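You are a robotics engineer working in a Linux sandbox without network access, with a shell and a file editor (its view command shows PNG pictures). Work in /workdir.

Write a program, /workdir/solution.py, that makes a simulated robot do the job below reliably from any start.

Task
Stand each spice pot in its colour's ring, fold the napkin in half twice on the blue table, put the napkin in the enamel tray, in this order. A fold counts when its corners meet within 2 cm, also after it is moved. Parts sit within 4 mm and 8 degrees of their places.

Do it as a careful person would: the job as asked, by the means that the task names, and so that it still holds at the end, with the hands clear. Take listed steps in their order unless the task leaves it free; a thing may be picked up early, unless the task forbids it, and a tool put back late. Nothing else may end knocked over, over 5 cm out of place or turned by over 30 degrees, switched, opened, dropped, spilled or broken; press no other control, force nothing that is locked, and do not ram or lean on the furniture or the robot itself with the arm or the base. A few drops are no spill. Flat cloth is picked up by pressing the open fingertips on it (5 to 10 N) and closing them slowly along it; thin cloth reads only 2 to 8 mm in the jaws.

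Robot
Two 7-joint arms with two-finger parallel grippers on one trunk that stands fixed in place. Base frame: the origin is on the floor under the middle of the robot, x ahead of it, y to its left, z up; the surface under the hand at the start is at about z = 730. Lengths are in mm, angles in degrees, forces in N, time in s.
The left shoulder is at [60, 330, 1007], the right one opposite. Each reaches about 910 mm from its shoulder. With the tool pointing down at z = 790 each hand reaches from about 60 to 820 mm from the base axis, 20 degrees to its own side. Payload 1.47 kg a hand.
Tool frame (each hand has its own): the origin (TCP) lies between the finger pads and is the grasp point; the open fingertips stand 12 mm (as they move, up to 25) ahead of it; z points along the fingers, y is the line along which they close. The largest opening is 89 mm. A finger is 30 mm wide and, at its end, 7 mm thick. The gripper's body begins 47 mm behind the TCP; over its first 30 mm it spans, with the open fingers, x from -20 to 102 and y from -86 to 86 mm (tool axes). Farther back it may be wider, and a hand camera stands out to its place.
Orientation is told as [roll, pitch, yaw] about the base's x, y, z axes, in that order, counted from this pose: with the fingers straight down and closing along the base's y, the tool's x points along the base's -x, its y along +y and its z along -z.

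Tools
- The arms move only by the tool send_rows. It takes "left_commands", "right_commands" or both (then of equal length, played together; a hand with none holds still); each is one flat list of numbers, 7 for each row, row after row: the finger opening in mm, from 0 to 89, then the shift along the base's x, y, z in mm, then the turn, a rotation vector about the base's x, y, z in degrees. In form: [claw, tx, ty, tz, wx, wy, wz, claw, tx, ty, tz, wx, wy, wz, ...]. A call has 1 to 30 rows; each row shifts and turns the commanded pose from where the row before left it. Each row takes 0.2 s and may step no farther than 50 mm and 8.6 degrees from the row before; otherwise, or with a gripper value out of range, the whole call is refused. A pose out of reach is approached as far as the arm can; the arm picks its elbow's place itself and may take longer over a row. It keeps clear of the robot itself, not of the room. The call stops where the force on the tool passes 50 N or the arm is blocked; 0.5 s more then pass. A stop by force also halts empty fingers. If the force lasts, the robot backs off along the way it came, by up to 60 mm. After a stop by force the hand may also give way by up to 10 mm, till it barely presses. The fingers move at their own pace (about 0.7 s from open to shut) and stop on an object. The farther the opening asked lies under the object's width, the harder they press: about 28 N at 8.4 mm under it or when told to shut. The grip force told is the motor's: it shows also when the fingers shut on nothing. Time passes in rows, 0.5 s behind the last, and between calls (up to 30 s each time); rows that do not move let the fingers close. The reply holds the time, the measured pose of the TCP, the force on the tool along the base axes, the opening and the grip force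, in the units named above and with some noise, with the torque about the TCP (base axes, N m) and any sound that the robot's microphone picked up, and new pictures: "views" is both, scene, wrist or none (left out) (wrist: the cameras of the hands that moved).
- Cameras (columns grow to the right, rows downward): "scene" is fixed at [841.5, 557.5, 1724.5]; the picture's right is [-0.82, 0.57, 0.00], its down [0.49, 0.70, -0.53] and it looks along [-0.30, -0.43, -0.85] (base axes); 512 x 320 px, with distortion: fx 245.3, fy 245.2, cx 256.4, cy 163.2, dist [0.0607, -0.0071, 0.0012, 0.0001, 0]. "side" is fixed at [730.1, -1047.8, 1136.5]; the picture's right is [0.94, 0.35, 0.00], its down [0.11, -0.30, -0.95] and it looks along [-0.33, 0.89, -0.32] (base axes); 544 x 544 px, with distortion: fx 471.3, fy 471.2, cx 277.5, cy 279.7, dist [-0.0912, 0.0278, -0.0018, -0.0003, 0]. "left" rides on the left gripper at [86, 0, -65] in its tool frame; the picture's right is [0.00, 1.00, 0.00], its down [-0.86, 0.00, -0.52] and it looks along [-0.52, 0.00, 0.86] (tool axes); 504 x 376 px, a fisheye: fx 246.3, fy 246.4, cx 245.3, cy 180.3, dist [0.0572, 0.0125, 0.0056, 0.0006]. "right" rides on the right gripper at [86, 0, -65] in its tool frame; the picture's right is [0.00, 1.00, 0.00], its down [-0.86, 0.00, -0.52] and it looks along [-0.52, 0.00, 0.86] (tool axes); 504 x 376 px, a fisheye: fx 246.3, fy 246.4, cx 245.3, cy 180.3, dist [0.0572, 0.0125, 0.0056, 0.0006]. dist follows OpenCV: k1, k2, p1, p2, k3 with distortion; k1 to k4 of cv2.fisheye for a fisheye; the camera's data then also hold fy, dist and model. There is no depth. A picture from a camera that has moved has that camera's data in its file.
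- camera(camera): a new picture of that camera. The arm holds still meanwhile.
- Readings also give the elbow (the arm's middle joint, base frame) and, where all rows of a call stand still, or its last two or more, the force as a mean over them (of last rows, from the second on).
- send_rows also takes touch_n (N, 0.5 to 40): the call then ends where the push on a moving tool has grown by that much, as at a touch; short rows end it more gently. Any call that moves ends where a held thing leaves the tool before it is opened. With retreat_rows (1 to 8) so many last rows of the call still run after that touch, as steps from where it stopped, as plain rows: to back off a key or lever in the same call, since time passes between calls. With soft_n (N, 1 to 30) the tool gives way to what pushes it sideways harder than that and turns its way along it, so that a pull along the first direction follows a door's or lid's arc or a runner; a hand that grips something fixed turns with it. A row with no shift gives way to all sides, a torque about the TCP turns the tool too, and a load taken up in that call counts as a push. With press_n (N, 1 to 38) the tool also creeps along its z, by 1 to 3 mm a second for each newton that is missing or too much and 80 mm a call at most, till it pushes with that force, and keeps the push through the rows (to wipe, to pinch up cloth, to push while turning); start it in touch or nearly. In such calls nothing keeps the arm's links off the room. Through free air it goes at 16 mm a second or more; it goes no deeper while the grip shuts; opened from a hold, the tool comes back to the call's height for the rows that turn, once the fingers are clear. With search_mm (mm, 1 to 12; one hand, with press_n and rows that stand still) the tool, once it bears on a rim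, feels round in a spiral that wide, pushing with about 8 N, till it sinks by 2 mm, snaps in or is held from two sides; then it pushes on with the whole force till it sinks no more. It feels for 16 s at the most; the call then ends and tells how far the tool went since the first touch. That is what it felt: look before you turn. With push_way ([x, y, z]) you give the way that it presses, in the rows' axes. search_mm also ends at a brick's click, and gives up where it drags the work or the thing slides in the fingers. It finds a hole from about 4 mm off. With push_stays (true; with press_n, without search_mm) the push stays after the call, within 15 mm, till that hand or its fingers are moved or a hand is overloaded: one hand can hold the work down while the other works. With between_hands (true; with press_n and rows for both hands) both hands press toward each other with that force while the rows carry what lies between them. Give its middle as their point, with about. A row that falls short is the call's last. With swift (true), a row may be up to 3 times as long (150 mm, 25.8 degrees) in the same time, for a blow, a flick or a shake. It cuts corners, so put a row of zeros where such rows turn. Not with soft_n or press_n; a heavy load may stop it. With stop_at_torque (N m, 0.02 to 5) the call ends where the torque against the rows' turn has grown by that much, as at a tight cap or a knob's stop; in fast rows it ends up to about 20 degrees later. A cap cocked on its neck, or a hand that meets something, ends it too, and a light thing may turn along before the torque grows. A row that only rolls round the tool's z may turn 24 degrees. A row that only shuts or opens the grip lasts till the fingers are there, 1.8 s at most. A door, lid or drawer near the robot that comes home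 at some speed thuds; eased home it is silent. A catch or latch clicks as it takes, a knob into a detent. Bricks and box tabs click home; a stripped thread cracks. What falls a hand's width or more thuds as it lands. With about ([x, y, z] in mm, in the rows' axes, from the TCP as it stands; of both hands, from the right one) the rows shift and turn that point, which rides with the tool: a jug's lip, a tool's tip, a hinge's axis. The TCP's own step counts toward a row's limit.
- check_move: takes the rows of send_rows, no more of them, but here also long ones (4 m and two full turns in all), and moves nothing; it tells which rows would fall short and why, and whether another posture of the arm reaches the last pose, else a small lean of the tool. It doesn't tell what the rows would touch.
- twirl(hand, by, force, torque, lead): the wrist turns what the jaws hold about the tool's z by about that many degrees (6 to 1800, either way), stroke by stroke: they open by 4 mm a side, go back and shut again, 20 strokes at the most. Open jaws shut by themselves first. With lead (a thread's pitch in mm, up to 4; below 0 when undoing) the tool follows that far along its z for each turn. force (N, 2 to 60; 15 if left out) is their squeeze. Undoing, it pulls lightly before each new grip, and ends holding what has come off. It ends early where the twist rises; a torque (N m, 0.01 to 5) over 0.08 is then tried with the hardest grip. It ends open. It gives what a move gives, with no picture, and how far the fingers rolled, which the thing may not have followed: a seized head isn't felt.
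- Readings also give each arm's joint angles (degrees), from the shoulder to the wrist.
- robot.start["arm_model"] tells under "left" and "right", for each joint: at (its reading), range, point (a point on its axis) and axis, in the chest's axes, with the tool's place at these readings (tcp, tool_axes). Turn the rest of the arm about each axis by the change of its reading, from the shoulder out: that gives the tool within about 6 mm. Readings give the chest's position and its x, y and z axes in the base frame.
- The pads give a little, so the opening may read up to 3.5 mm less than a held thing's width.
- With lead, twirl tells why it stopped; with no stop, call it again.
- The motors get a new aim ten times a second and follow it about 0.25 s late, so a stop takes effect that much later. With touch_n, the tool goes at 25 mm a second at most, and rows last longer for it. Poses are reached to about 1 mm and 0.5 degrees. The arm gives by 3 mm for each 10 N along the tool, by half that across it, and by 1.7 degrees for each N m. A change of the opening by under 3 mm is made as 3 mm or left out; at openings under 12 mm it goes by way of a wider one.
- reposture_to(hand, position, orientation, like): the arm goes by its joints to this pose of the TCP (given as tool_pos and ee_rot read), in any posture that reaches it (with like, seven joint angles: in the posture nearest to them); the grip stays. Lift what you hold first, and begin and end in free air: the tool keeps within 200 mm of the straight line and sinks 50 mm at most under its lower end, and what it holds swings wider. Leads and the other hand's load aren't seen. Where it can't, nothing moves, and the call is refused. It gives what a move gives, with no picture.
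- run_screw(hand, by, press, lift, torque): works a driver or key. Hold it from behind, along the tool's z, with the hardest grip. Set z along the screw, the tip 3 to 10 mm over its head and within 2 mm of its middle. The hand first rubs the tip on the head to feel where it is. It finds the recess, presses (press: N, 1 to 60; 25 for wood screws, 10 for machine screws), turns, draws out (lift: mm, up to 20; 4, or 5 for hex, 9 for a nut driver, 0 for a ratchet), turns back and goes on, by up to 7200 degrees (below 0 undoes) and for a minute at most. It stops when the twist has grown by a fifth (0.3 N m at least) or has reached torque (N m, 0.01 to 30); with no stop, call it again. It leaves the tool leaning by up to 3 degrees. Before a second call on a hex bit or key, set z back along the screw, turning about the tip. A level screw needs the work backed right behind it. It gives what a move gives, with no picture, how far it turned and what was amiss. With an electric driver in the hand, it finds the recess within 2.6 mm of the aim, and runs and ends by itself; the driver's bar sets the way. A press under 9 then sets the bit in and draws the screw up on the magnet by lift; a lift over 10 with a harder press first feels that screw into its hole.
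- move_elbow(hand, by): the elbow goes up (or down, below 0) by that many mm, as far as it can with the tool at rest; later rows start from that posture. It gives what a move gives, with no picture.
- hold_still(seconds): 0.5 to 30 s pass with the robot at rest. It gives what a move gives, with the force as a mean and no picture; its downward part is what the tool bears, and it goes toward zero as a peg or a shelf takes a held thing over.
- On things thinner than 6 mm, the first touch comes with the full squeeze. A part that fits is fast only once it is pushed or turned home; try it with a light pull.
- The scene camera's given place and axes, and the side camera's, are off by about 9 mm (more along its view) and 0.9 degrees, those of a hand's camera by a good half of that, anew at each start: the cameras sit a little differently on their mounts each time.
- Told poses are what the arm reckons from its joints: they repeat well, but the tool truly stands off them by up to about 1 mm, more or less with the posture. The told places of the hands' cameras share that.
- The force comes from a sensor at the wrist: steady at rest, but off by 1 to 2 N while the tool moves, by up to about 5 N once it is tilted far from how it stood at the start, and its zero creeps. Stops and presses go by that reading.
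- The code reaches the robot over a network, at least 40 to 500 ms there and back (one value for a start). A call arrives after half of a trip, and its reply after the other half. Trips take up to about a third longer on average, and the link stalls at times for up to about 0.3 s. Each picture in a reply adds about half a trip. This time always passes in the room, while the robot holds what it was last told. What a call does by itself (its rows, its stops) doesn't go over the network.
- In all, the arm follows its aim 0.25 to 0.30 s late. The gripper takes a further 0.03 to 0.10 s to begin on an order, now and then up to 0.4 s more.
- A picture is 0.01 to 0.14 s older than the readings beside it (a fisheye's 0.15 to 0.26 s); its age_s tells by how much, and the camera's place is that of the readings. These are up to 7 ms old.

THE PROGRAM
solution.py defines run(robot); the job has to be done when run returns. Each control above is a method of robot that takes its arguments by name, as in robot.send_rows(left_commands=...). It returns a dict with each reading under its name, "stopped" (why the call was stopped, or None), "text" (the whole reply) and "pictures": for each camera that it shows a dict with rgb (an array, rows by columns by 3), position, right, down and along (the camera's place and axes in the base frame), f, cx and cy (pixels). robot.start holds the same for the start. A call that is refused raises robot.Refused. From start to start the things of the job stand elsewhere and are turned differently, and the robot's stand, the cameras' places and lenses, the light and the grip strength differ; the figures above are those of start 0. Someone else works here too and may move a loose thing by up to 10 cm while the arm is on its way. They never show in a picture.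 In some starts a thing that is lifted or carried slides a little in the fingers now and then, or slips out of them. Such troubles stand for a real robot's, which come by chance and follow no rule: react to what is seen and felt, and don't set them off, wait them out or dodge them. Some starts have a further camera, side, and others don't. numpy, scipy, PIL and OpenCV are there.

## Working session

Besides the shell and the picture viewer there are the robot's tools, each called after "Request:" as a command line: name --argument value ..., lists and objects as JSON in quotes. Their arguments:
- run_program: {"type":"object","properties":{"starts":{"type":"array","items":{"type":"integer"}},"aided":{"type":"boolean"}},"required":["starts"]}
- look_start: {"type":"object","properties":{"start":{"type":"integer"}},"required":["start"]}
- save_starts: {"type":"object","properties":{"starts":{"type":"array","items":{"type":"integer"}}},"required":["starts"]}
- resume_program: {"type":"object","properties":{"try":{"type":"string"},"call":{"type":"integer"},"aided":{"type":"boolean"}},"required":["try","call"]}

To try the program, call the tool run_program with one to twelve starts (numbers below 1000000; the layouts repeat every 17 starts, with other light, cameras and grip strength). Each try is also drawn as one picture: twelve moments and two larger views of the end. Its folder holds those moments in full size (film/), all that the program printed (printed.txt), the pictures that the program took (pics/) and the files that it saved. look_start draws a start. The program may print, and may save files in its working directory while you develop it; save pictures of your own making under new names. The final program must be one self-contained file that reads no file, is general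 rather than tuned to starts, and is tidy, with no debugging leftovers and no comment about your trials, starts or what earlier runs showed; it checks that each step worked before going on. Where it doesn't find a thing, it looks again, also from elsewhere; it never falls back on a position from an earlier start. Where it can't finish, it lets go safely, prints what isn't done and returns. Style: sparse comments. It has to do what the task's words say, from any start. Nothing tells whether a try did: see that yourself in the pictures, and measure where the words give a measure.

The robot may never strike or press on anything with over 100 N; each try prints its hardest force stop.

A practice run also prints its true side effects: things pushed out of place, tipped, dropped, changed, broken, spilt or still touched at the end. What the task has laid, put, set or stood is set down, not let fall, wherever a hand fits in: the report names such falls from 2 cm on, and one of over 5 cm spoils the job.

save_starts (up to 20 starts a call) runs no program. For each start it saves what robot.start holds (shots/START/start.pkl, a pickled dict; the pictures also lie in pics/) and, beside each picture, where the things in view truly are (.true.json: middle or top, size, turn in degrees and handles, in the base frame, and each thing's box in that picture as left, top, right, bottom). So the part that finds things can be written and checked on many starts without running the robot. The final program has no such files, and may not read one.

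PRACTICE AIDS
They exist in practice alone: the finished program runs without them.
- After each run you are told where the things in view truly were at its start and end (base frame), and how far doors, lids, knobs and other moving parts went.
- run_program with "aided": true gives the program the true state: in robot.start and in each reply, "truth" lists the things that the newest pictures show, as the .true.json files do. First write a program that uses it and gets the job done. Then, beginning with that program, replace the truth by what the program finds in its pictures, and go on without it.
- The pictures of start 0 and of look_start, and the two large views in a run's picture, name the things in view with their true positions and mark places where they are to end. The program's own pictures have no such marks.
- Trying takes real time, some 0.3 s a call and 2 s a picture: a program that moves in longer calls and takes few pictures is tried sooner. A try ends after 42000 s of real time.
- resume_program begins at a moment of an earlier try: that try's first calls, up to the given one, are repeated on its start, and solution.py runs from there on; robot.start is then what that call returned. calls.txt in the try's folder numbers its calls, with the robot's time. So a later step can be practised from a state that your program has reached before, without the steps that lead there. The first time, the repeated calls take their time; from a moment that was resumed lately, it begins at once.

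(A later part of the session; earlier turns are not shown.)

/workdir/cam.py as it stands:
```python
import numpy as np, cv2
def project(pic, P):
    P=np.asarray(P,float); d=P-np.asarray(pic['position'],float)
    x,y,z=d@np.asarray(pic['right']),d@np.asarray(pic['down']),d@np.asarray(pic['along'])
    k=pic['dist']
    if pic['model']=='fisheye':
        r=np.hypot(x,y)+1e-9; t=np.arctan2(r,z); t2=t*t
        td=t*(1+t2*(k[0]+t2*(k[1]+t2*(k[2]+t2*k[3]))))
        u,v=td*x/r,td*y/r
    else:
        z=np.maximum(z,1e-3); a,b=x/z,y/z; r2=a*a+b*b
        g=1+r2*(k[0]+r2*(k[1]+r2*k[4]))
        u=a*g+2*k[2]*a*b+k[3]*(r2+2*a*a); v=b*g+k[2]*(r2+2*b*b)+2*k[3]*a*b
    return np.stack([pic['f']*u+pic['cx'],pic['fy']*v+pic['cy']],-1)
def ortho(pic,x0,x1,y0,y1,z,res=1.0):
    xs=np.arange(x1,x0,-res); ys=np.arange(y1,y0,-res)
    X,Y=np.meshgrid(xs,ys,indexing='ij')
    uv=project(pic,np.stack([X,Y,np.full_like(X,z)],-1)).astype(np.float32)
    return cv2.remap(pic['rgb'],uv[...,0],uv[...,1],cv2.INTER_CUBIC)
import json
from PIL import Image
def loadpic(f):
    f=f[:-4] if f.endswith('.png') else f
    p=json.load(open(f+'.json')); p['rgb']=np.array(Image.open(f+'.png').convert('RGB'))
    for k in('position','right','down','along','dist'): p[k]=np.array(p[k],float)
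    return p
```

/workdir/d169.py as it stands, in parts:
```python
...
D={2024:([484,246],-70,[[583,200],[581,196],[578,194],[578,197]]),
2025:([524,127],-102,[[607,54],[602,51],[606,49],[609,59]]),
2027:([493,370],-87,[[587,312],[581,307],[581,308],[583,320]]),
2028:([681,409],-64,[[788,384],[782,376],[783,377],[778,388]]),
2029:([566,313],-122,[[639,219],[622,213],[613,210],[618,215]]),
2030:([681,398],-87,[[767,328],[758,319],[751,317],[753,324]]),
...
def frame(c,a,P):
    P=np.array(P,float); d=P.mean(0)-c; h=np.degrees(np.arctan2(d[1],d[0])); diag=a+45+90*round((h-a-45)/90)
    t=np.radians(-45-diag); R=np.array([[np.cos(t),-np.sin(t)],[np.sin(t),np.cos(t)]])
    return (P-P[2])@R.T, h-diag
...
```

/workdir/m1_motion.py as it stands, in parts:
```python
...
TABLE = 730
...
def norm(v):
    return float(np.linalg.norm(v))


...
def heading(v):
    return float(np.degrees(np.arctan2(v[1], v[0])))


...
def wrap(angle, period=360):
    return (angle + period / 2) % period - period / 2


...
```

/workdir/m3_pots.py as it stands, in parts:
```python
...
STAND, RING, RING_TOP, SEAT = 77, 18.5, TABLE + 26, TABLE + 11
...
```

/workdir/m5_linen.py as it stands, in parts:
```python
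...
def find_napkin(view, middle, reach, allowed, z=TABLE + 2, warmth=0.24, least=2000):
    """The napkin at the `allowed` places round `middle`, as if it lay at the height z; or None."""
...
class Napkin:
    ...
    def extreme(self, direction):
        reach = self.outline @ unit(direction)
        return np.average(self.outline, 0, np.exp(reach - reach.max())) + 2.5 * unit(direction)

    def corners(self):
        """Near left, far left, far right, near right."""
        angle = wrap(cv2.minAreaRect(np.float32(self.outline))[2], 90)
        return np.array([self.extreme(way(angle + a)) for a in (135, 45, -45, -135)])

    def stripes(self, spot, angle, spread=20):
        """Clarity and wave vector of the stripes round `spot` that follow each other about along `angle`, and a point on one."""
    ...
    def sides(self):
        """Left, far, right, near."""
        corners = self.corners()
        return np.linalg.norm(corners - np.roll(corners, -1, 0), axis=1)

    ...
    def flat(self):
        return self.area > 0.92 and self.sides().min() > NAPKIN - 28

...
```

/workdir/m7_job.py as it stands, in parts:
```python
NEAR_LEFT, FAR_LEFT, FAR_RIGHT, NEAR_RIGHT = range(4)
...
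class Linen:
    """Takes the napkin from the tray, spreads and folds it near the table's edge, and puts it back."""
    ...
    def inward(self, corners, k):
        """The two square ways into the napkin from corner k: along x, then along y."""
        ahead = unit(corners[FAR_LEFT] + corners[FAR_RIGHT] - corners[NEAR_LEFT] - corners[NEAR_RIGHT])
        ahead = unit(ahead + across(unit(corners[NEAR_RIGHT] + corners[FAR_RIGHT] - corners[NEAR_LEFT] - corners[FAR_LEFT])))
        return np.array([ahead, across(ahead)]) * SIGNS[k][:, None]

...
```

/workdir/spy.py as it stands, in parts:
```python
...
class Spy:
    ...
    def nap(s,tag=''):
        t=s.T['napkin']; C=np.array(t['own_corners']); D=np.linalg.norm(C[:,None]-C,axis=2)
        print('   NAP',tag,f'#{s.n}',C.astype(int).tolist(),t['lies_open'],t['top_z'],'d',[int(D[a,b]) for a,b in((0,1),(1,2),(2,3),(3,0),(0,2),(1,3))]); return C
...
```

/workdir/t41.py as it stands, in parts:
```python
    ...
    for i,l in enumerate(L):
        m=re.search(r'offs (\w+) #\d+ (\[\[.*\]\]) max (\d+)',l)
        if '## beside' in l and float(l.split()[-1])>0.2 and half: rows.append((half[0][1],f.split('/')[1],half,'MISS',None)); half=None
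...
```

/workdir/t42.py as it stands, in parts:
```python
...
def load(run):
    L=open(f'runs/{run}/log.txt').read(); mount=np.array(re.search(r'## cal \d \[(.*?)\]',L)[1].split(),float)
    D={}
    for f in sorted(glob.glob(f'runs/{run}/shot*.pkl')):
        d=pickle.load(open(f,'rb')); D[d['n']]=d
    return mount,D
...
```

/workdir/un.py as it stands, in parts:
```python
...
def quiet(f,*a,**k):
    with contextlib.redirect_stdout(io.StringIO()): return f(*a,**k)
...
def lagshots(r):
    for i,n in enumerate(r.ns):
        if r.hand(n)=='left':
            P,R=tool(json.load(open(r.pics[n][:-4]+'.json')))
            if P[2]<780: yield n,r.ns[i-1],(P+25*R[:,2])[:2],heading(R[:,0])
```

```bash
cd /workdir; cat m5_linen.py; cat mont.py; head -30 t60.py t62.py t65.py t67.py
```

```text
NAPKIN, PITCH, STRIPE = 340, 40, 10
TRAY, RIM, TRAY_FLOOR = 118, TABLE + 24, TABLE + 4


class Tray:
    """Its middle, and the heading from the wall that the left hand takes toward that middle."""

    def __init__(self, centre, angle):
        self.centre, self.angle = np.asarray(centre, float), angle

    def toward(self, direction):
        return way(heading(direction) - wrap(heading(direction) - self.angle, 90))

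    def handle(self, z, opening=None):
        return at(self.centre - (TRAY - 1.5) * way(self.angle), z), facing(self.angle + 90), opening

    def inset(self, places):
        """How far inside the walls these places lie."""
        return TRAY - np.abs((places - self.centre) @ np.array([way(self.angle), way(self.angle + 90)]).T).max(-1)

    def rim(self):
        """Points on the straight parts of the rim's outer edge, and their outward normals."""
        normals = np.repeat(way(self.angle + 90 * np.arange(4)).T, 11, 0)
        return self.centre + TRAY * normals + np.tile(np.linspace(-95, 95, 11), 4)[:, None] * across(normals.T).T, normals


def find_tray(view, guess, reach):
    """The tray within `reach` of the guess, or None."""
    places = guess.centre + grid(reach + 180, 3)
    tint, seen = view.read(view.tint, places, RIM), view.sees(places, RIM)
    warmth = tint[..., 0] - tint[..., 1]
    pale = np.float32(np.where(seen, (warmth > 0.2) & (warmth < 0.55), 0.5))
    best, offsets = (0, None), grid(175, 3)
    for angle in guess.angle + np.arange(-45, 45, 3):
        inset = Tray([0, 0], angle).inset(offsets)
        bands = [np.float32(abs(inset - depth) < 4) for depth in (5, -6)]
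        fit = np.prod([cv2.filter2D(m, -1, band / band.sum())[60:-60, 60:-60] for m, band in zip((pale, 1 - pale), bands)], 0)
        if fit.max() > best[0]:
            best = fit.max(), Tray(places[60:-60, 60:-60].reshape(-1, 2)[fit.argmax()], angle)
    print("   ## tray fit", round(float(best[0]), 2))
    return settle_tray(view, best[1]) if best[0] > 0.45 else None


def settle_tray(view, tray):
    steps = np.arange(-6, 6.1, 0.5)
    for _ in range(2):
        points, normals = tray.rim()
        tint = view.read(view.tint, points[:, None] + normals[:, None] * steps[:, None], RIM)
        warm = np.clip((tint[..., 0] - tint[..., 1] - 0.1) / 0.2, 0, 1)
        edges = points + normals * (12 * warm.mean(1) - 6)[:, None]
        clear = np.maximum(warm[:, 0] - warm[:, -1], 0) * view.sees(points, RIM)
        start = np.r_[tray.centre, tray.angle, 0]
        misses = lambda p: np.r_[(Tray(p[:2], p[2]).inset(edges) - p[3]) * clear, (p - start) * [0.1, 0.1, 0.1, 2]]
        pose = least_squares(misses, start, loss="cauchy").x
        tray = Tray(pose[:2], pose[2])
    return tray


def find_napkin(view, middle, reach, allowed, z=TABLE + 2, warmth=0.24, least=2000):
    """The napkin at the `allowed` places round `middle`, as if it lay at the height z; or None."""
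    places = middle + grid(reach, 1)
    tint, seen = view.read(view.tint, places, z), view.sees(places, z)
    possible = seen & allowed(places) & (abs(tint[..., 1] + 0.1) < 0.3)
    red = ndi.binary_opening(possible & (tint[..., 0] > 0.58), iterations=2)
    cloth = possible & (tint[..., 0] - tint[..., 1] > warmth) & (ndi.distance_transform_edt(~red) < 32)
    cloth |= ndi.binary_closing(red, iterations=7)
    labels, _ = ndi.label(ndi.binary_opening(cloth, iterations=2))
    counts = np.bincount(labels[red], minlength=2)[1:]
    return Napkin(places, tint[..., 0], ndi.binary_fill_holes(labels == 1 + counts.argmax()), seen) if counts.max() > least else None


class Napkin:
    """What a view shows of the napkin, on a grid of millimetres."""

    def __init__(self, places, red, mask, seen):
        self.places, self.red, self.mask = places, red, mask
        self.area, self.middle = mask.sum() / NAPKIN ** 2, places[mask].mean(0)
        self.whole = ndi.binary_erosion(seen, iterations=3)[mask].all()
        line = max(cv2.findContours(np.uint8(mask), cv2.RETR_EXTERNAL, cv2.CHAIN_APPROX_NONE)[0], key=len)[:, 0]
        self.outline = places[line[:, 1], line[:, 0]]

    def covers(self, places):
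        return sample(np.float32(self.mask), (places - self.places[0, 0])[..., ::-1])

    def extreme(self, direction):
        reach = self.outline @ unit(direction)
        return np.average(self.outline, 0, np.exp(reach - reach.max())) + 2.5 * unit(direction)

    def corners(self):
        """Near left, far left, far right, near right."""
        angle = wrap(cv2.minAreaRect(np.float32(self.outline))[2], 90)
        return np.array([self.extreme(way(angle + a)) for a in (135, 45, -45, -135)])

    def stripes(self, spot, angle, spread=20):
        """Clarity and wave vector of the stripes round `spot` that follow each other about along `angle`, and a point on one."""
        near = self.mask & (np.linalg.norm(self.places - spot, axis=-1) < 48)
        offsets, red = (self.places[near] - spot)[::3], self.red[near][::3]
        weights = np.exp(-(offsets ** 2).sum(1) / (2 * 26 ** 2))
        white = np.average(red, 0, weights) - red
        waves = np.array([way(angle + a) / pitch for a in range(-spread, spread + 1, 2) for pitch in range(PITCH - 5, PITCH + 3)])
        sums = np.exp(2j * np.pi * waves @ offsets.T) @ (weights * white) / np.sqrt(weights @ white ** 2 * weights.sum())
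        k = np.abs(sums).argmax()
        return abs(sums[k]), waves[k], spot + waves[k] * np.angle(sums[k]) / (2 * np.pi * waves[k] @ waves[k])

    def parting(self, inward, hems, likely):
        """How far lower layers stand out beyond the top layer's corner, and whether that corner needs stroking out.

        The top layer's checks are followed into the corner, from which both ways `inward` lead;
        `hems` say how far from its edges the first stripes lie, `likely` which of the repeating answers holds."""
        tip = self.extreme(-inward.sum(0))
        spot, rim = tip + 62 * inward.sum(0), self.outline[np.linalg.norm(self.outline - tip, axis=1) < 30]
        near = ndi.binary_erosion(self.mask, iterations=2) & (np.linalg.norm(self.places - tip, axis=-1) < 125)
        places, red = self.places[near][::5], self.red[near][::5]
        red = np.interp(red, np.percentile(red, [15, 85]), [0, 1])
        _, waves, points = map(np.array, zip(*(self.stripes(spot, heading(d)) for d in inward)))

        def weave(places, bend):
            a, b = ((places - spot) / 45).T
            return (PITCH * (places @ waves.T - (waves * points).sum(1)) + hems
                    + np.stack([a ** 0, a, b, a * a, a * b, b * b], -1) @ bend.reshape(6, 2))

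        def misfit(bend):
            beside = np.abs(wrap(weave(places, bend) - hems, PITCH)) - STRIPE / 2 - 0.7
            return (0.5 + 0.5 * np.tanh(beside / 2.5)).prod(1) - red

        bend = np.zeros(12)
        for margin in (38, 28, 18, 10, 4, 4):
            bend[:2] -= PITCH * np.round((weave(rim, bend).min(0) + likely) / PITCH)
            used = (weave(places, bend).min(1) > margin) & (weave(places, bend).max(1) < 76 + margin)
            bend = least_squares(lambda b: np.r_[misfit(b)[used], 0.3 * b[2:]], bend).x
        wrong = used & (np.abs(misfit(bend)) > 0.5)
        broken = max((wrong & border).sum() / max((used & border).sum(), 1) for border in weave(places, bend).T < 38)
        beyond = -weave(rim, bend).min(0)
        print("   ## parting", beyond, round(100 * broken, 1))
        return PITCH if broken > 0.07 else norm(beyond), broken > 0.02 or not -6 < beyond[1] < 20

    def sides(self):
        """Left, far, right, near."""
        corners = self.corners()
        return np.linalg.norm(corners - np.roll(corners, -1, 0), axis=1)

    def smooth(self):
        """Whether the checks run unbroken through the middle."""
        return all(self.stripes(self.middle, heading(side), 16)[0] > 0.3 for side in np.diff(self.corners()[1:], axis=0))

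    def flat(self):
        return self.area > 0.92 and self.sides().min() > NAPKIN - 28

    def points(self):
        """The outline's sharp points, each with how much it looks like one of the napkin's own corners."""
        found, patch = [], grid(40, 4).reshape(-1, 2)
        patch = patch[np.linalg.norm(patch, axis=1) < 42]
        tips = [self.extreme(d) for d in circle(36)]
        for point in sorted(tips, key=lambda p: self.covers(p + patch).mean()):
            if all(norm(point - other) > 60 for _, other in found):
                cloth = self.covers(point + patch)
                inward = unit(cloth @ patch)
                sides = [self.stripes(point + 45 * inward, heading(inward) + a, 30) for a in (-45, 45)]
                wedge = np.all([patch @ wave > 0 for _, wave, _ in sides], 0)
                overlap = (wedge * cloth).sum() / np.maximum(wedge, cloth).sum()
                found.append((overlap * min(sides[0][0], sides[1][0], 0.38) / 0.38, point))
        return found

    def hold(self, corner, inward):
        """The place and closing direction nearest to a corner at which both fingers stand on the cloth."""
        spots, choices = corner + grid(66, 2).reshape(-1, 2), []
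        for twist in (0, -12, 12, -25, 25, -40, 40):
            closing = way(heading(inward) + twist)
            fingers = [[side * depth * closing + w * across(closing) for depth in (23, 31) for w in (-10, 0, 10)] for side in (-1, 1)]
            cover = self.covers(spots[:, None] + np.reshape(fingers, (-1, 2))).mean(1)
            cost = np.linalg.norm(spots - corner, axis=1) + abs(twist) / 4 + 150 * (1 - cover)
            choices.append((cost.min(), spots[cost.argmin()], closing))
        return min(choices, key=lambda choice: choice[0])[1:]
import sys, numpy as np, cv2
from PIL import Image
def mont(files,out,cols=3,scale=1.0,size=None):
    ims=[]
    for f in files:
        im=np.array(Image.open(f).convert('RGB')) if isinstance(f,str) else f
        if size: 
            k=min(size[0]/im.shape[1],size[1]/im.shape[0]); im=cv2.resize(im,None,fx=k,fy=k,interpolation=cv2.INTER_AREA if k<1 else cv2.INTER_CUBIC)
        elif scale!=1: im=cv2.resize(im,None,fx=scale,fy=scale,interpolation=cv2.INTER_AREA if scale<1 else cv2.INTER_CUBIC)
        im=im.copy()
        if isinstance(f,str): cv2.putText(im,f.split('/')[-1][:-4],(4,14),0,0.45,(255,255,0),1)
        ims.append(im)
    H=max(i.shape[0] for i in ims); W=max(i.shape[1] for i in ims)
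    rows=(len(ims)+cols-1)//cols
    o=np.zeros((rows*H,cols*W,3),np.uint8)
    for k,i in enumerate(ims): o[k//cols*H:k//cols*H+i.shape[0],k%cols*W:k%cols*W+i.shape[1]]=i
    Image.fromarray(o).save(out)
if __name__=='__main__':
    mont(sys.argv[3:],'/workdir/v/m.png',int(sys.argv[1]),size=(int(504*float(sys.argv[2])),int(376*float(sys.argv[2]))))
==> t60.py <==
from un import *
ims=[]
for k in sys.argv[1:]:
    r=quiet(Run,k); ls=list(lagshots(r))
    last=ls[-1]
    def o(n,c,half=110,px=250,z=734):
        im=ortho(r.pic(n),c[0]-half,c[0]+half,c[1]-half,c[1]+half,z,2*half/px).copy()[:px,:px]; im=np.uint8(np.clip(im*1.2,0,255)); cv2.putText(im,f'{k[-4:]} #{n}',(5,15),0,0.5,(255,255,0),1); return cv2.resize(im,(px,px))
    after=r.ns[r.ns.index(last[0])+1:]
    zs=[round(tool(json.load(open(r.pics[n][:-4]+'.json')))[0][2]) for n in after]
    print(k,len(ls),list(zip(after,zs)))
    sel=[]
    for n,z in zip(after,zs):
        if z>zs[0]+40: break
        sel.append(n)
    ims+=[o(n,last[2]+[-60,40]) for n in sel]
mont(ims,'v/m.png',6)

==> t62.py <==
from un import *
import re
out={}
def cap(f,*a):
    b=io.StringIO()
    with contextlib.redirect_stdout(b): f(*a)
    return np.array([float(x) for x in re.findall(r'-?\d+\.?\d*',b.getvalue().split('parting')[1])])
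ims=[]
for k in sys.argv[1:]:
  try:
    r=quiet(Run,k); ls=list(lagshots(r))
    grp=[ls[0]]
    for l in ls[1:]:
        if l[0]-grp[-1][0]<14: grp.append(l)
    last=grp[-1]
    L=Linen(None,None,r.M['stand'])
    hems=None
    i=r.ns.index(grp[0][0])
    ok=lambda p:(np.linalg.norm(p-L.stand,axis=-1)>STAND+8)&(p[...,1]<grp[0][2][1]+80)
    for n in r.ns[i-2:i-7:-1]:
        v=r.view(n); c=np.array([grp[0][2][0]-20,grp[0][2][1]-130]); nap=find_napkin(v,c,230,ok)
        if nap and nap.flat():
            quiet(L.see_hems,nap); hems=L.hems; break
    if hems is None: print(k,'nohems'); continue
    after=r.ns[r.ns.index(last[0])+1:]
    half=find_napkin(r.view(grp[0][1]),grp[0][2]-[70,130],230,ok); C=half.corners(); inward=L.inward(C,FAR_RIGHT)
    hp=cap(L.parting,half,FAR_LEFT,hems[FAR_LEFT])
    view=r.view(last[0],3); P,R=tool(json.load(open(r.pics[last[0]][:-4]+'.json'))); tip=last[2]
    below = find_napkin(view, tip - 50 * inward[1], 65, lambda p: ok(p) & ((tip - p) @ inward[1] > 10), least=50)
    above = find_napkin(view, tip + [-30, 100] @ inward, 110, lambda p: ok(p) & ((p - tip) @ inward[1] > 10), TABLE + 7, least=500)

==> t65.py <==
from un import *
ims=[]
for k in sys.argv[1:]:
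  try:
    r=quiet(Run,k); ls=list(lagshots(r)); last=ls[-1]
    L=Linen(None,None,r.M['stand'])
    after=r.ns[r.ns.index(last[0])+1:]; zs=[round(tool(json.load(open(r.pics[n][:-4]+'.json')))[0][2]) for n in after]
    i=[j for j in range(1,len(zs)) if zs[j]<950 and zs[j-1]>1000][0]; n=after[i]
    p=r.pic(n); c=np.array(p['position'])+np.array(p['along'])*(730-p['position'][2])/p['along'][2]
    v=r.view(n); tray=quiet(find_tray,r.view(after[i-1]),Tray(c[:2],-169),110)
    nap=find_napkin(v,tray.centre,200,lambda q:tray.inset(q)>-60,TRAY_FLOOR+4,0.5)
    print(k,n,nap.sides().round(),'area %.3f'%nap.area,end=''); L.parting(nap,NEAR_RIGHT,np.array([15,15]))
    c=tray.centre; im=ortho(p,c[0]-130,c[0]+130,c[1]-130,c[1]+130,738,260/250).copy(); cv2.putText(im,k[-4:],(5,15),0,0.5,(255,255,0),1); ims.append(cv2.resize(im,(250,250)))
  except Exception as e: print(k,repr(e))
mont(ims,'v/m.png',6)

==> t67.py <==
from un import *
for k in sys.argv[1:]:
    r=quiet(Run,k); ls=list(lagshots(r)); L=Linen(None,None,r.M['stand']); L.hems=10+5*SIGNS*SIGNS[0]
    lasts=[l for l,m in zip(ls,ls[1:]+[None]) if m is None or m[0]-l[0]>14]
    for last in lasts:
        n=r.ns[r.ns.index(last[0])+1]
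        ok=lambda p:(np.linalg.norm(p-L.stand,axis=-1)>STAND+8)
        nap=find_napkin(r.view(n),last[2]+[-60,40],170,ok)
        if nap: print(k,n,nap.smooth(),quiet(L.quartered,nap,FAR_RIGHT),quiet(L.parting,nap,FAR_RIGHT,L.hems[0])[1])
```

```bash
cd /workdir; cat un.py; cat t62.py | sed -n 30,80p; R=$(for i in $(seq 2048 2059); do echo 172_start$i; done); time python3 t65.py $R; cp v/m.png v/tray172.png; time python3 t62.py $R
```

```text
from spy import *
import os,pickle,io,contextlib
from cam import loadpic,ortho
from mont import mont
def quiet(f,*a,**k):
    with contextlib.redirect_stdout(io.StringIO()): return f(*a,**k)
class Run:
    def __init__(s,name):
        s.d='runs/'+name; s.name=name
        s.pics={int(os.path.basename(f)[:-4].split('_')[0]):f for f in sorted(glob.glob(s.d+'/pics/*t.png')) if '/000_' not in f}
        s.ns=sorted(s.pics); f=s.d+'/mounts.pkl'
        if not os.path.exists(f):
            M={}; R=[]; L=[]
            for n in s.ns[:16]:
                h=s.hand(n)
                if h=='right' and L: break
                v=View(loadpic(s.pics[n]),np.zeros(6),88); e=empty_stand(v)
                if e: (R if h=='right' else L).append((v,e[0])); col=e[1] if len(R)==1 and not L else col
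            M['right'],st,_=calibrate(*zip(*R[1:])); M['left'],_,_=calibrate(*zip(*L),fixed=st); M['stand']=st; M['colours']=col
            pickle.dump(M,open(f,'wb'))
        s.M=pickle.load(open(f,'rb'))
    def hand(s,n): return 'left' if 'left' in os.path.basename(s.pics[n]) else 'right'
    def pic(s,n): return loadpic(s.pics[n])
    def view(s,n,gap=88): return View(s.pic(n),s.M[s.hand(n)],gap)
def tool(p):
    R=np.array([p[k] for k in('right','down','along')],float).T@np.array([[0,1,0],[-0.857,0,-0.515],[-0.515,0,0.857]]); return np.array(p['position'])-R@CAMERA,R
def lagshots(r):
    for i,n in enumerate(r.ns):
        if r.hand(n)=='left':
            P,R=tool(json.load(open(r.pics[n][:-4]+'.json')))
            if P[2]<780: yield n,r.ns[i-1],(P+25*R[:,2])[:2],heading(R[:,0])
    above = find_napkin(view, tip + [-30, 100] @ inward, 110, lambda p: ok(p) & ((p - tip) @ inward[1] > 10), TABLE + 7, least=500)
    corner=below.extreme(-inward.sum(0))
    cl,w,st=above.stripes(tip+[8,30]@inward,heading(inward[0]),20)
    xs=wrap(inward[0]@(st-corner)-hems[0,0],PITCH); ang=wrap(heading(w)-heading(inward[0]))
    o=(above.outline-tip)@inward.T
    edge=[round(o[np.abs(o[:,1]-y)<2,0].min()+inward[0]@(tip-corner),1) for y in (20,30,45,70,100)]
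    nap=find_napkin(r.view(after[0]),last[2]+[-60,40],170,ok); p=cap(L.parting,nap,FAR_RIGHT,hems[0]); Q=nap.corners()
    rot=wrap(heading(L.inward(Q,FAR_RIGHT)[0])-heading(inward[0]))
    print(k[-4:],hems[0].astype(int),'half',hp[:2].round(),half.sides().round()[[0,2]],'tipx %.0f'%(inward[0]@(tip-corner)),'cmove',(inward@(corner-C[FAR_RIGHT])).round(),'xs %.0f a %.0f cl %.2f'%(xs,ang,cl),'edge',np.round(edge).astype(int),'| over %.0f short %.0f rot %.0f'%(nap.sides()[2]-p[0]-168,p[1],rot),'tipmove',(inward@(Q[FAR_RIGHT]-corner)).round(),'nr',(inward@(Q[NEAR_RIGHT]-C[NEAR_RIGHT])).round())
    im=ortho(r.pic(last[0]),tip[0]-60,tip[0]+50,tip[1]-80,tip[1]+140,736,0.6).copy(); cv2.putText(im,f'{k[-4:]} {nap.sides()[2]-p[0]-168:.0f}',(5,15),0,0.5,(255,255,0),1); ims.append(cv2.resize(im,(366,183)))
  except Exception as e: print(k,repr(e))
mont(ims,'v/m.png',4)
172_start2048 418 [158. 161. 163. 170.] area 0.218   ## parting [6.1 1.1] 0.0
172_start2049 465 [150. 157. 168. 165.] area 0.218   ## parting [2.7 1.7] 0.7
172_start2050 437 [152. 159. 167. 176.] area 0.228   ## parting [13.8  2.1] 0.0
172_start2051 392 [157. 156. 163. 175.] area 0.220   ## parting [6.3 1.5] 0.0
172_start2052 376 [158. 158. 165. 170.] area 0.223   ## parting [8.6 1.7] 0.0
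172_start2053 382 [165. 159. 164. 165.] area 0.229   ## parting [17.8  1.6] 0.0
172_start2054 410 [159. 169. 152. 171.] area 0.229   ## parting [15.4  0.2] 0.0
172_start2055 398 [152. 158. 165. 170.] area 0.220   ## parting [11.9  1.5] 0.2
172_start2056 362 [157. 159. 162. 176.] area 0.228   ## parting [7.2 1.4] 0.0
172_start2057 394 [148. 150. 168. 162.] area 0.217   ## parting [10.4  1.8] 0.5
172_start2058 394 [153. 160. 165. 157.] area 0.223   ## parting [10.7 12. ] 1.2
172_start2059 522 [151. 159. 164. 173.] area 0.220   ## parting [2.6 2.4] 0.0
2048 [15 15] half [1. 9.] [165. 171.] tipx 18 cmove [-6. 12.] xs 13 a 2 cl 0.21 edge [0 1 2 1 2] | over 3 short 5 rot 2 tipmove [  2. -14.] nr [-2.  5.]
2049 [15 15] half [ 0. 14.] [166. 169.] tipx 13 cmove [-1.  7.] xs -2 a -8 cl 0.26 edge [-4 -4 -6 -7 -8] | over 4 short -3 rot -6 tipmove [  1. -30.] nr [4. 6.]
2050 [15 15] half [ 0. 14.] [165. 169.] tipx 15 cmove [-5. 11.] xs 13 a -4 cl 0.22 edge [0 1 1 1 3] | over -1 short 8 rot 5 tipmove [ 2. -6.] nr [-1.  2.]
2051 [15 15] half [ 1. 11.] [167. 169.] tipx 7 cmove [-6. 30.] xs 4 a 18 cl 0.25 edge [0 2 4 5 8] | over 10 short 6 rot 11 tipmove [-10.  -1.] nr [-8.  2.]
2052 [15 15] half [ 2. 11.] [164. 170.] tipx 10 cmove [-0.  4.] xs 2 a -2 cl 0.18 edge [ -7  -8 -10 -13  -9] | over 9 short 6 rot -1 tipmove [-10.  -5.] nr [-1.  8.]
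2053 [15 15] half [ 1. 12.] [167. 168.] tipx 11 cmove [-3. 24.] xs 13 a 6 cl 0.20 edge [0 0 0 0 4] | over 1 short 9 rot 10 tipmove [-5. -0.] nr [-9.  0.]
2054 [15 15] half [ 1. 16.] [164. 168.] tipx 15 cmove [-11.  17.] xs -18 a 4 cl 0.17 edge [1 3 2 3 5] | over 9 short 13 rot 10 tipmove [-7.  6.] nr [-9.  0.]
2055 [15 15] half [ 0. 15.] [166. 170.] tipx 14 cmove [  2. -11.] xs -20 a -20 cl 0.08 edge [-6 -5 -6 -8 -9] | over 3 short 10 rot 4 tipmove [-5. -3.] nr [ -1. -22.]
2056 [15 15] half [-0. 10.] [163. 166.] tipx 12 cmove [-5. 22.] xs 6 a 10 cl 0.19 edge [-2 -1  0  1  2] | over 7 short 5 rot 7 tipmove [ -5. -11.] nr [-0.  6.]
2057 [15 15] half [ 1. 15.] [163. 168.] tipx 13 cmove [-4. 20.] xs 19 a -4 cl 0.20 edge [-1  0  0  1  2] | over 4 short 7 rot 4 tipmove [ 1. -6.] nr [ 1. 10.]
2058 [15 15] half [ 2. 12.] [166. 170.] tipx 13 cmove [ 4. 12.] xs 12 a -4 cl 0.33 edge [-11 -12 -12 -12 -11] | over -8 short 7 rot 4 tipmove [-12.  -7.] nr [-5. -1.]
2059 [15 15] half [-0. 16.] [167. 171.] tipx 14 cmove [-7. 25.] xs 7 a 6 cl 0.26 edge [2 3 6 5 8] | over 10 short 2 rot 9 tipmove [-7. -4.] nr [-7.  3.]
real	0m40.519s
user	0m47.740s
sys	0m1.507s

real	0m15.543s
user	0m27.809s
sys	0m0.373s
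```

View /workdir/v/tray172.png

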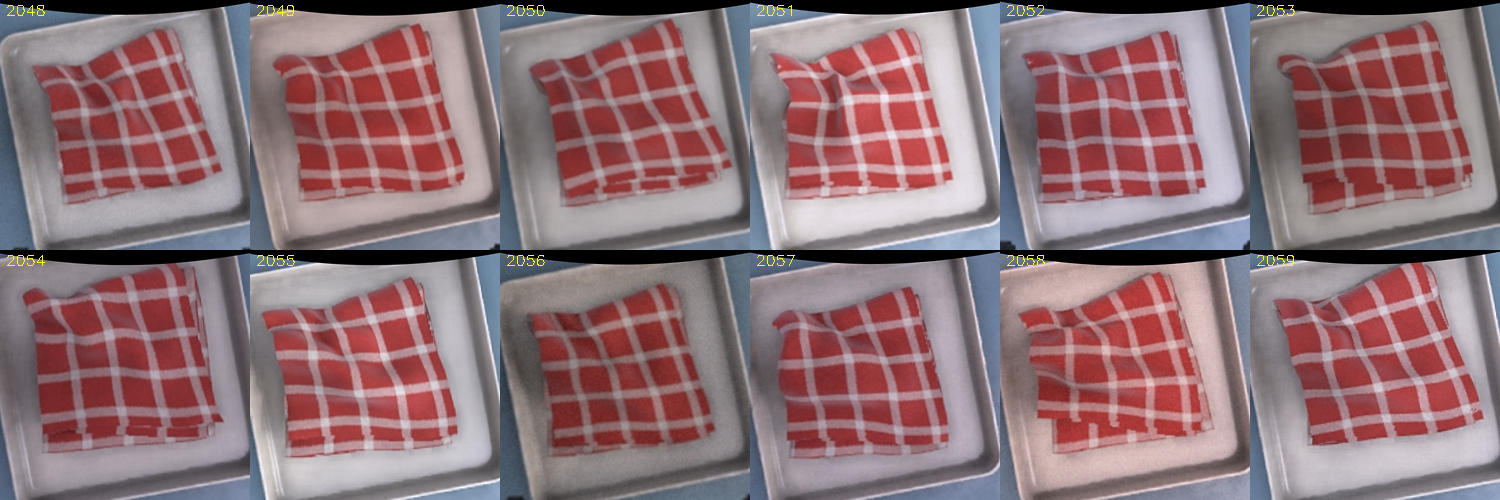

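```bash
cd /workdir; cp v/m.png v/lag172.png; R=$(for i in $(seq 2048 2059); do echo 172_start$i; done); python3 t60.py $R | cut -c1-100; cp v/m.png v/table172.png
```

```text
172_start2048 2 [(386, 904), (388, 904), (399, 1024), (401, 1023), (416, 1024), (418, 904), (420, 90
172_start2049 3 [(434, 904), (436, 903), (446, 1024), (448, 1024), (463, 1024), (465, 904), (467, 90
172_start2050 2 [(390, 904), (406, 904), (408, 903), (418, 1024), (420, 1024), (435, 1024), (437, 90
172_start2051 5 [(360, 904), (362, 903), (372, 1024), (374, 1023), (390, 1024), (392, 904), (394, 90
172_start2052 3 [(344, 904), (347, 903), (357, 1024), (359, 1024), (374, 1024), (376, 905), (378, 90
172_start2053 4 [(350, 904), (352, 903), (363, 1024), (365, 1024), (380, 1025), (382, 905), (384, 90
172_start2054 4 [(379, 904), (381, 903), (391, 1024), (393, 1024), (408, 1024), (410, 904), (413, 90
172_start2055 5 [(366, 904), (368, 903), (378, 1024), (380, 1024), (396, 1024), (398, 904), (400, 90
172_start2056 3 [(330, 904), (332, 903), (343, 1024), (345, 1024), (360, 1024), (362, 905), (364, 90
172_start2057 3 [(363, 904), (365, 903), (375, 1024), (377, 1024), (392, 1024), (394, 904), (397, 90
172_start2058 3 [(362, 904), (364, 903), (375, 1024), (377, 1024), (392, 1024), (394, 904), (396, 90
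172_start2059 3 [(491, 904), (493, 904), (503, 1023), (505, 1024), (520, 1024), (522, 904), (524, 90
```

View /workdir/v/table172.png

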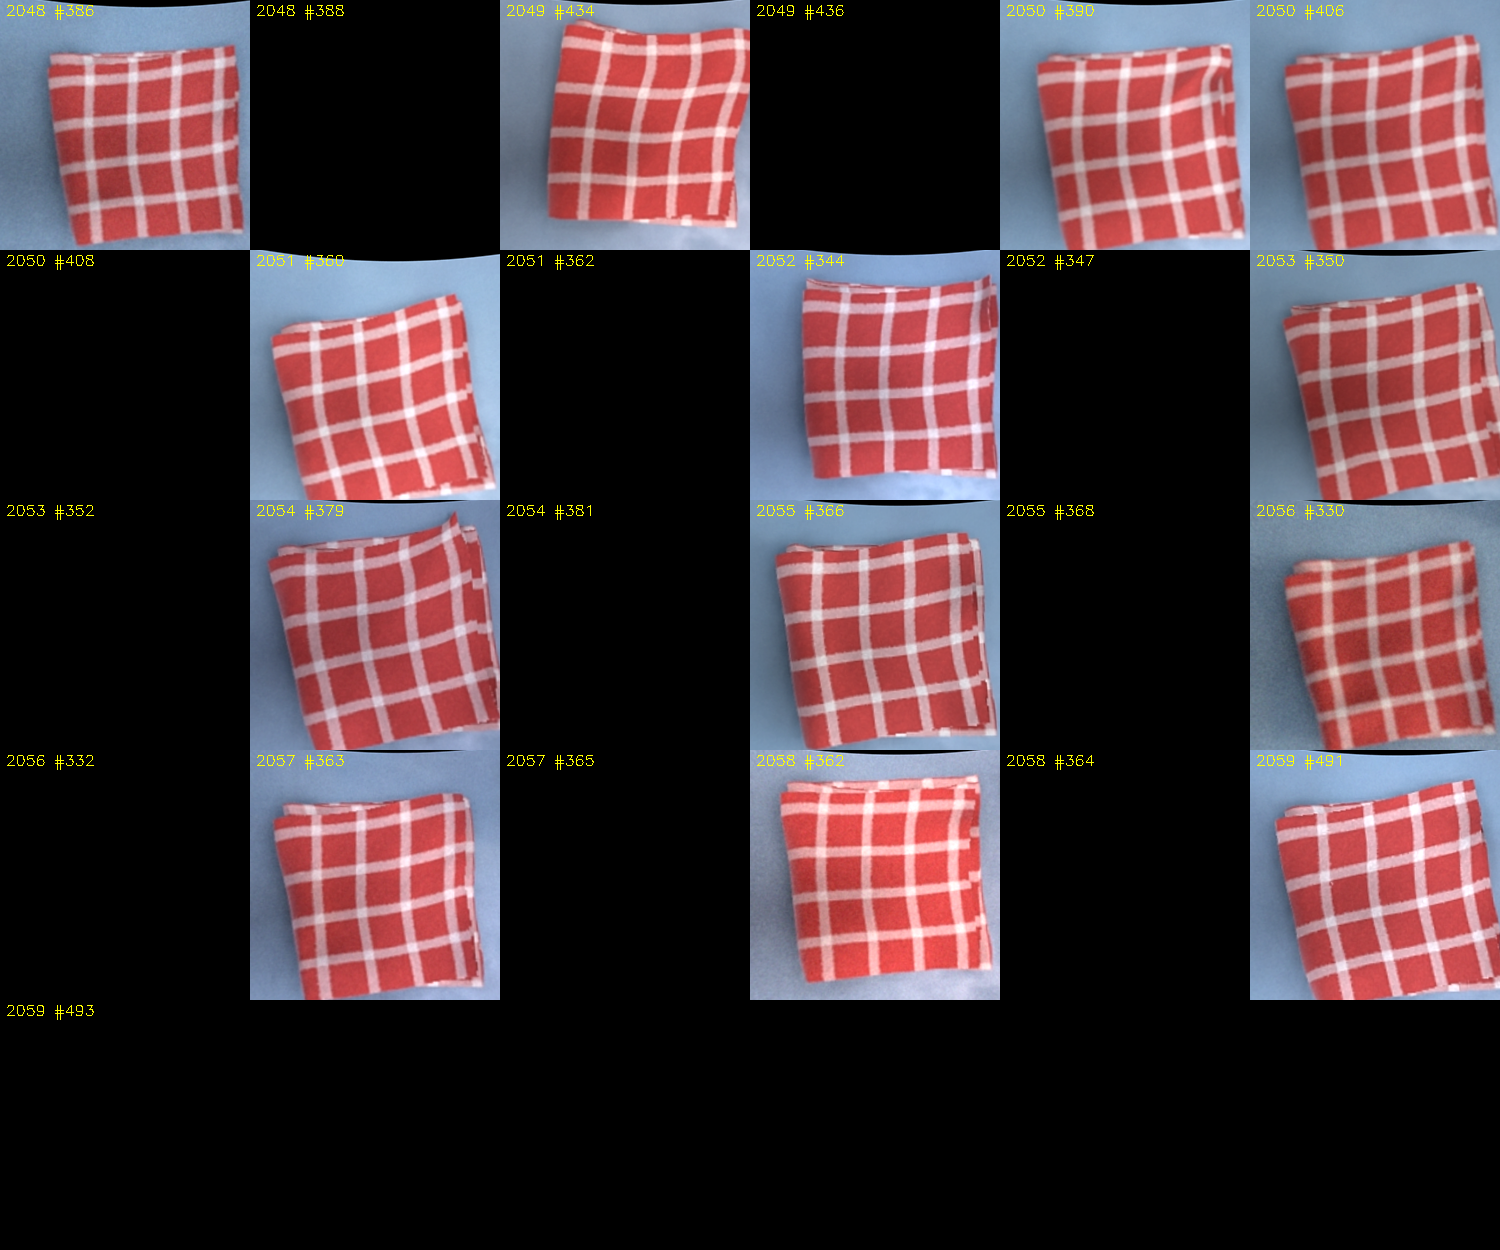

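```bash
cd /workdir; nproc; cat > t70.py <<'E'
from un import *
import re,ast
from multiprocessing import Pool
import d169,d170
with contextlib.redirect_stdout(io.StringIO()): import d172
T={}
for run,m in (('169',d169),('170',d170),('172',d172)):
    for k,(c,a,P) in m.D.items():
        Q,_=d169.frame(c,a,np.array(P)[:,:2]); T[f'{run}_start{k}']=Q-Q[2:].mean(0)
for k in range(780,792):
    l=[x for x in open(f'runs/171_start{k}/log.txt') if '## T tray' in x][0]
    T[f'171_start{k}']=np.array(ast.literal_eval(re.search(r'\[\[.*\]\]',l).group()))[:,:2]*1.0
def one(k):
  try:
    r=quiet(Run,k); ls=list(lagshots(r))
    grp=[ls[-1]]
    for l in ls[-2::-1]:
        if grp[0][0]-l[0]<14: grp.insert(0,l)
    last=grp[-1]
    L=Linen(None,None,r.M['stand']); hems=None
    i=r.ns.index(grp[0][0])
    ok=lambda p:(np.linalg.norm(p-L.stand,axis=-1)>STAND-25)&(p[...,1]<grp[0][2][1]+80)
    for n in r.ns[i-2:i-7:-1]:
        v=r.view(n); c=np.array([grp[0][2][0]-20,grp[0][2][1]-130]); nap=find_napkin(v,c,230,ok)
        if nap and nap.flat():
            quiet(L.see_hems,nap); hems=L.hems; break
    half=find_napkin(r.view(grp[0][1]),grp[0][2]-[70,130],230,ok); C=half.corners(); inward=L.inward(C,FAR_RIGHT)
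    view=r.view(last[0],3); tip=last[2]
    below = find_napkin(view, tip - 50 * inward[1], 65, lambda p: ok(p) & ((tip - p) @ inward[1] > 10), least=50)
    above = find_napkin(view, tip + [-30, 100] @ inward, 110, lambda p: ok(p) & ((p - tip) @ inward[1] > 10), TABLE + 7, least=500)
    corner=below.extreme(-inward.sum(0))
    o=(above.outline-tip)@inward.T
    edge=[o[np.abs(o[:,1]-y)<2,0].min() for y in (20,45,70,100)]
    cl,w,st=above.stripes(tip+[8,30]@inward,heading(inward[1]),16)
    f=dict(n=len(grp),tipx=inward[0]@(tip-corner),tipy=inward[1]@(tip-corner),cx=inward[0]@(corner-C[FAR_RIGHT]),cy=inward[1]@(corner-C[FAR_RIGHT]),
      e20=edge[0],e45=edge[1],e70=edge[2],e100=edge[3],sa=wrap(heading(w)-heading(inward[1])),sy=wrap(inward[1]@(st-corner)-15,40),
      gx=inward[0]@(grp[0][2]-C[FAR_LEFT]),sk=inward[0]@(C[FAR_LEFT]-C[FAR_RIGHT]),sl=half.sides()[0],sr=half.sides()[2],sf=half.sides()[1],sn=half.sides()[3],
      ang=wrap(heading(inward[1])-90),crease=((above.outline-corner)@inward[1]).max(),px=tip[0],py=tip[1])
    return k,f,T[k]
  except Exception as e: print(k,repr(e))
if __name__=='__main__':
    with Pool(4) as p: R=[x for x in p.map(one,list(T)) if x]
    pickle.dump(R,open('reg.pkl','wb')); print(len(R))
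E
time OMP_NUM_THREADS=1 timeout 300 python3 t70.py
cat > t71.py <<'E'
import pickle,numpy as np,itertools
R=pickle.load(open('reg.pkl','rb')); names=list(R[0][1]); X=np.array([[f[n] for n in names] for _,f,_ in R]); Q=np.array([q for *_,q in R])
print(dict(zip(names,zip(X.mean(0).round(1).tolist(),X.std(0).round(1).tolist()))))
def loo(cols,y):
    A=np.c_[np.ones(len(y)),X[:,cols]]; H=A@np.linalg.pinv(A); r=(y-H@y)/(1-np.diag(H)); return np.sqrt((r**2).mean()),np.linalg.pinv(A)@y
for lab,y in (('x',Q[:,:2,0].mean(1)),('y',Q[:,:2,1].mean(1))):
    print(lab,y.mean().round(1),y.std().round(1))
    for m in (1,2,3):
        res=sorted((loo(list(c),y)[0],c) for c in itertools.combinations(range(len(names)),m))[:4]
        for e,c in res: print('  ',round(e,2),[names[i] for i in c],loo(list(c),y)[1].round(2))
E
python3 t71.py
```

```text
2
47
{'n': (3.0, 0.9), 'tipx': (13.9, 3.0), 'tipy': (45.8, 7.5), 'cx': (-3.0, 4.8), 'cy': (14.0, 10.1), 'e20': (-15.6, 3.9), 'e45': (-15.0, 5.0), 'e70': (-15.0, 5.9), 'e100': (-13.0, 6.9), 'sa': (-6.6, 7.4), 'sy': (-4.6, 2.6), 'gx': (12.4, 0.6), 'sk': (-9.1, 2.3), 'sl': (165.1, 1.4), 'sr': (169.4, 1.2), 'sf': (347.4, 2.3), 'sn': (352.6, 1.4), 'ang': (1.8, 0.4), 'crease': (179.8, 3.3), 'px': (451.2, 27.7), 'py': (-43.2, 49.4)}
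x -0.4 7.2
   6.98 ['tipx'] [12.3  -0.91]
   7.12 ['e20'] [9.62 0.64]
   7.26 ['e45'] [5.4  0.39]
   7.32 ['sa'] [1.11 0.23]
   6.64 ['e45', 'e70'] [12.88  3.87 -2.98]
   6.72 ['tipx', 'cx'] [14.74 -1.2  -0.53]
   6.78 ['tipx', 'sa'] [15.49 -1.01  0.28]
   6.83 ['e45', 'e100'] [14.01  2.07 -1.29]
   6.41 ['tipx', 'cx', 'sk'] [23.87 -1.31 -0.7   0.9 ]
   6.53 ['tipy', 'e45', 'e100'] [ 3.33  0.38  2.98 -1.81]
   6.59 ['tipx', 'e45', 'e70'] [18.62 -0.57  3.24 -2.51]
   6.6 ['n', 'tipx', 'cx'] [21.97 -1.91 -1.3  -0.5 ]
y 0.5 4.3
   3.91 ['e20'] [9.36 0.57]
   4.17 ['e100'] [3.71 0.25]
   4.21 ['e45'] [5.38 0.33]
   4.22 ['e70'] [4.54 0.27]
   3.67 ['cy', 'e20'] [13.43 -0.15  0.7 ]
   3.72 ['tipy', 'e20'] [2.46 0.17 0.62]
   3.77 ['e20', 'e45'] [11.66  1.31 -0.62]
   3.8 ['e20', 'py'] [ 8.91  0.61 -0.03]
   3.6 ['cy', 'e20', 'py'] [12.64 -0.13  0.72 -0.02]
   3.6 ['tipy', 'e20', 'py'] [ 2.04  0.17  0.66 -0.03]
   3.64 ['e20', 'e45', 'py'] [11.27  1.38 -0.64 -0.03]
   3.67 ['n', 'cy', 'e20'] [ 9.3   0.99 -0.14  0.64]
real	0m34.368s
user	1m2.700s
sys	0m4.307s
```

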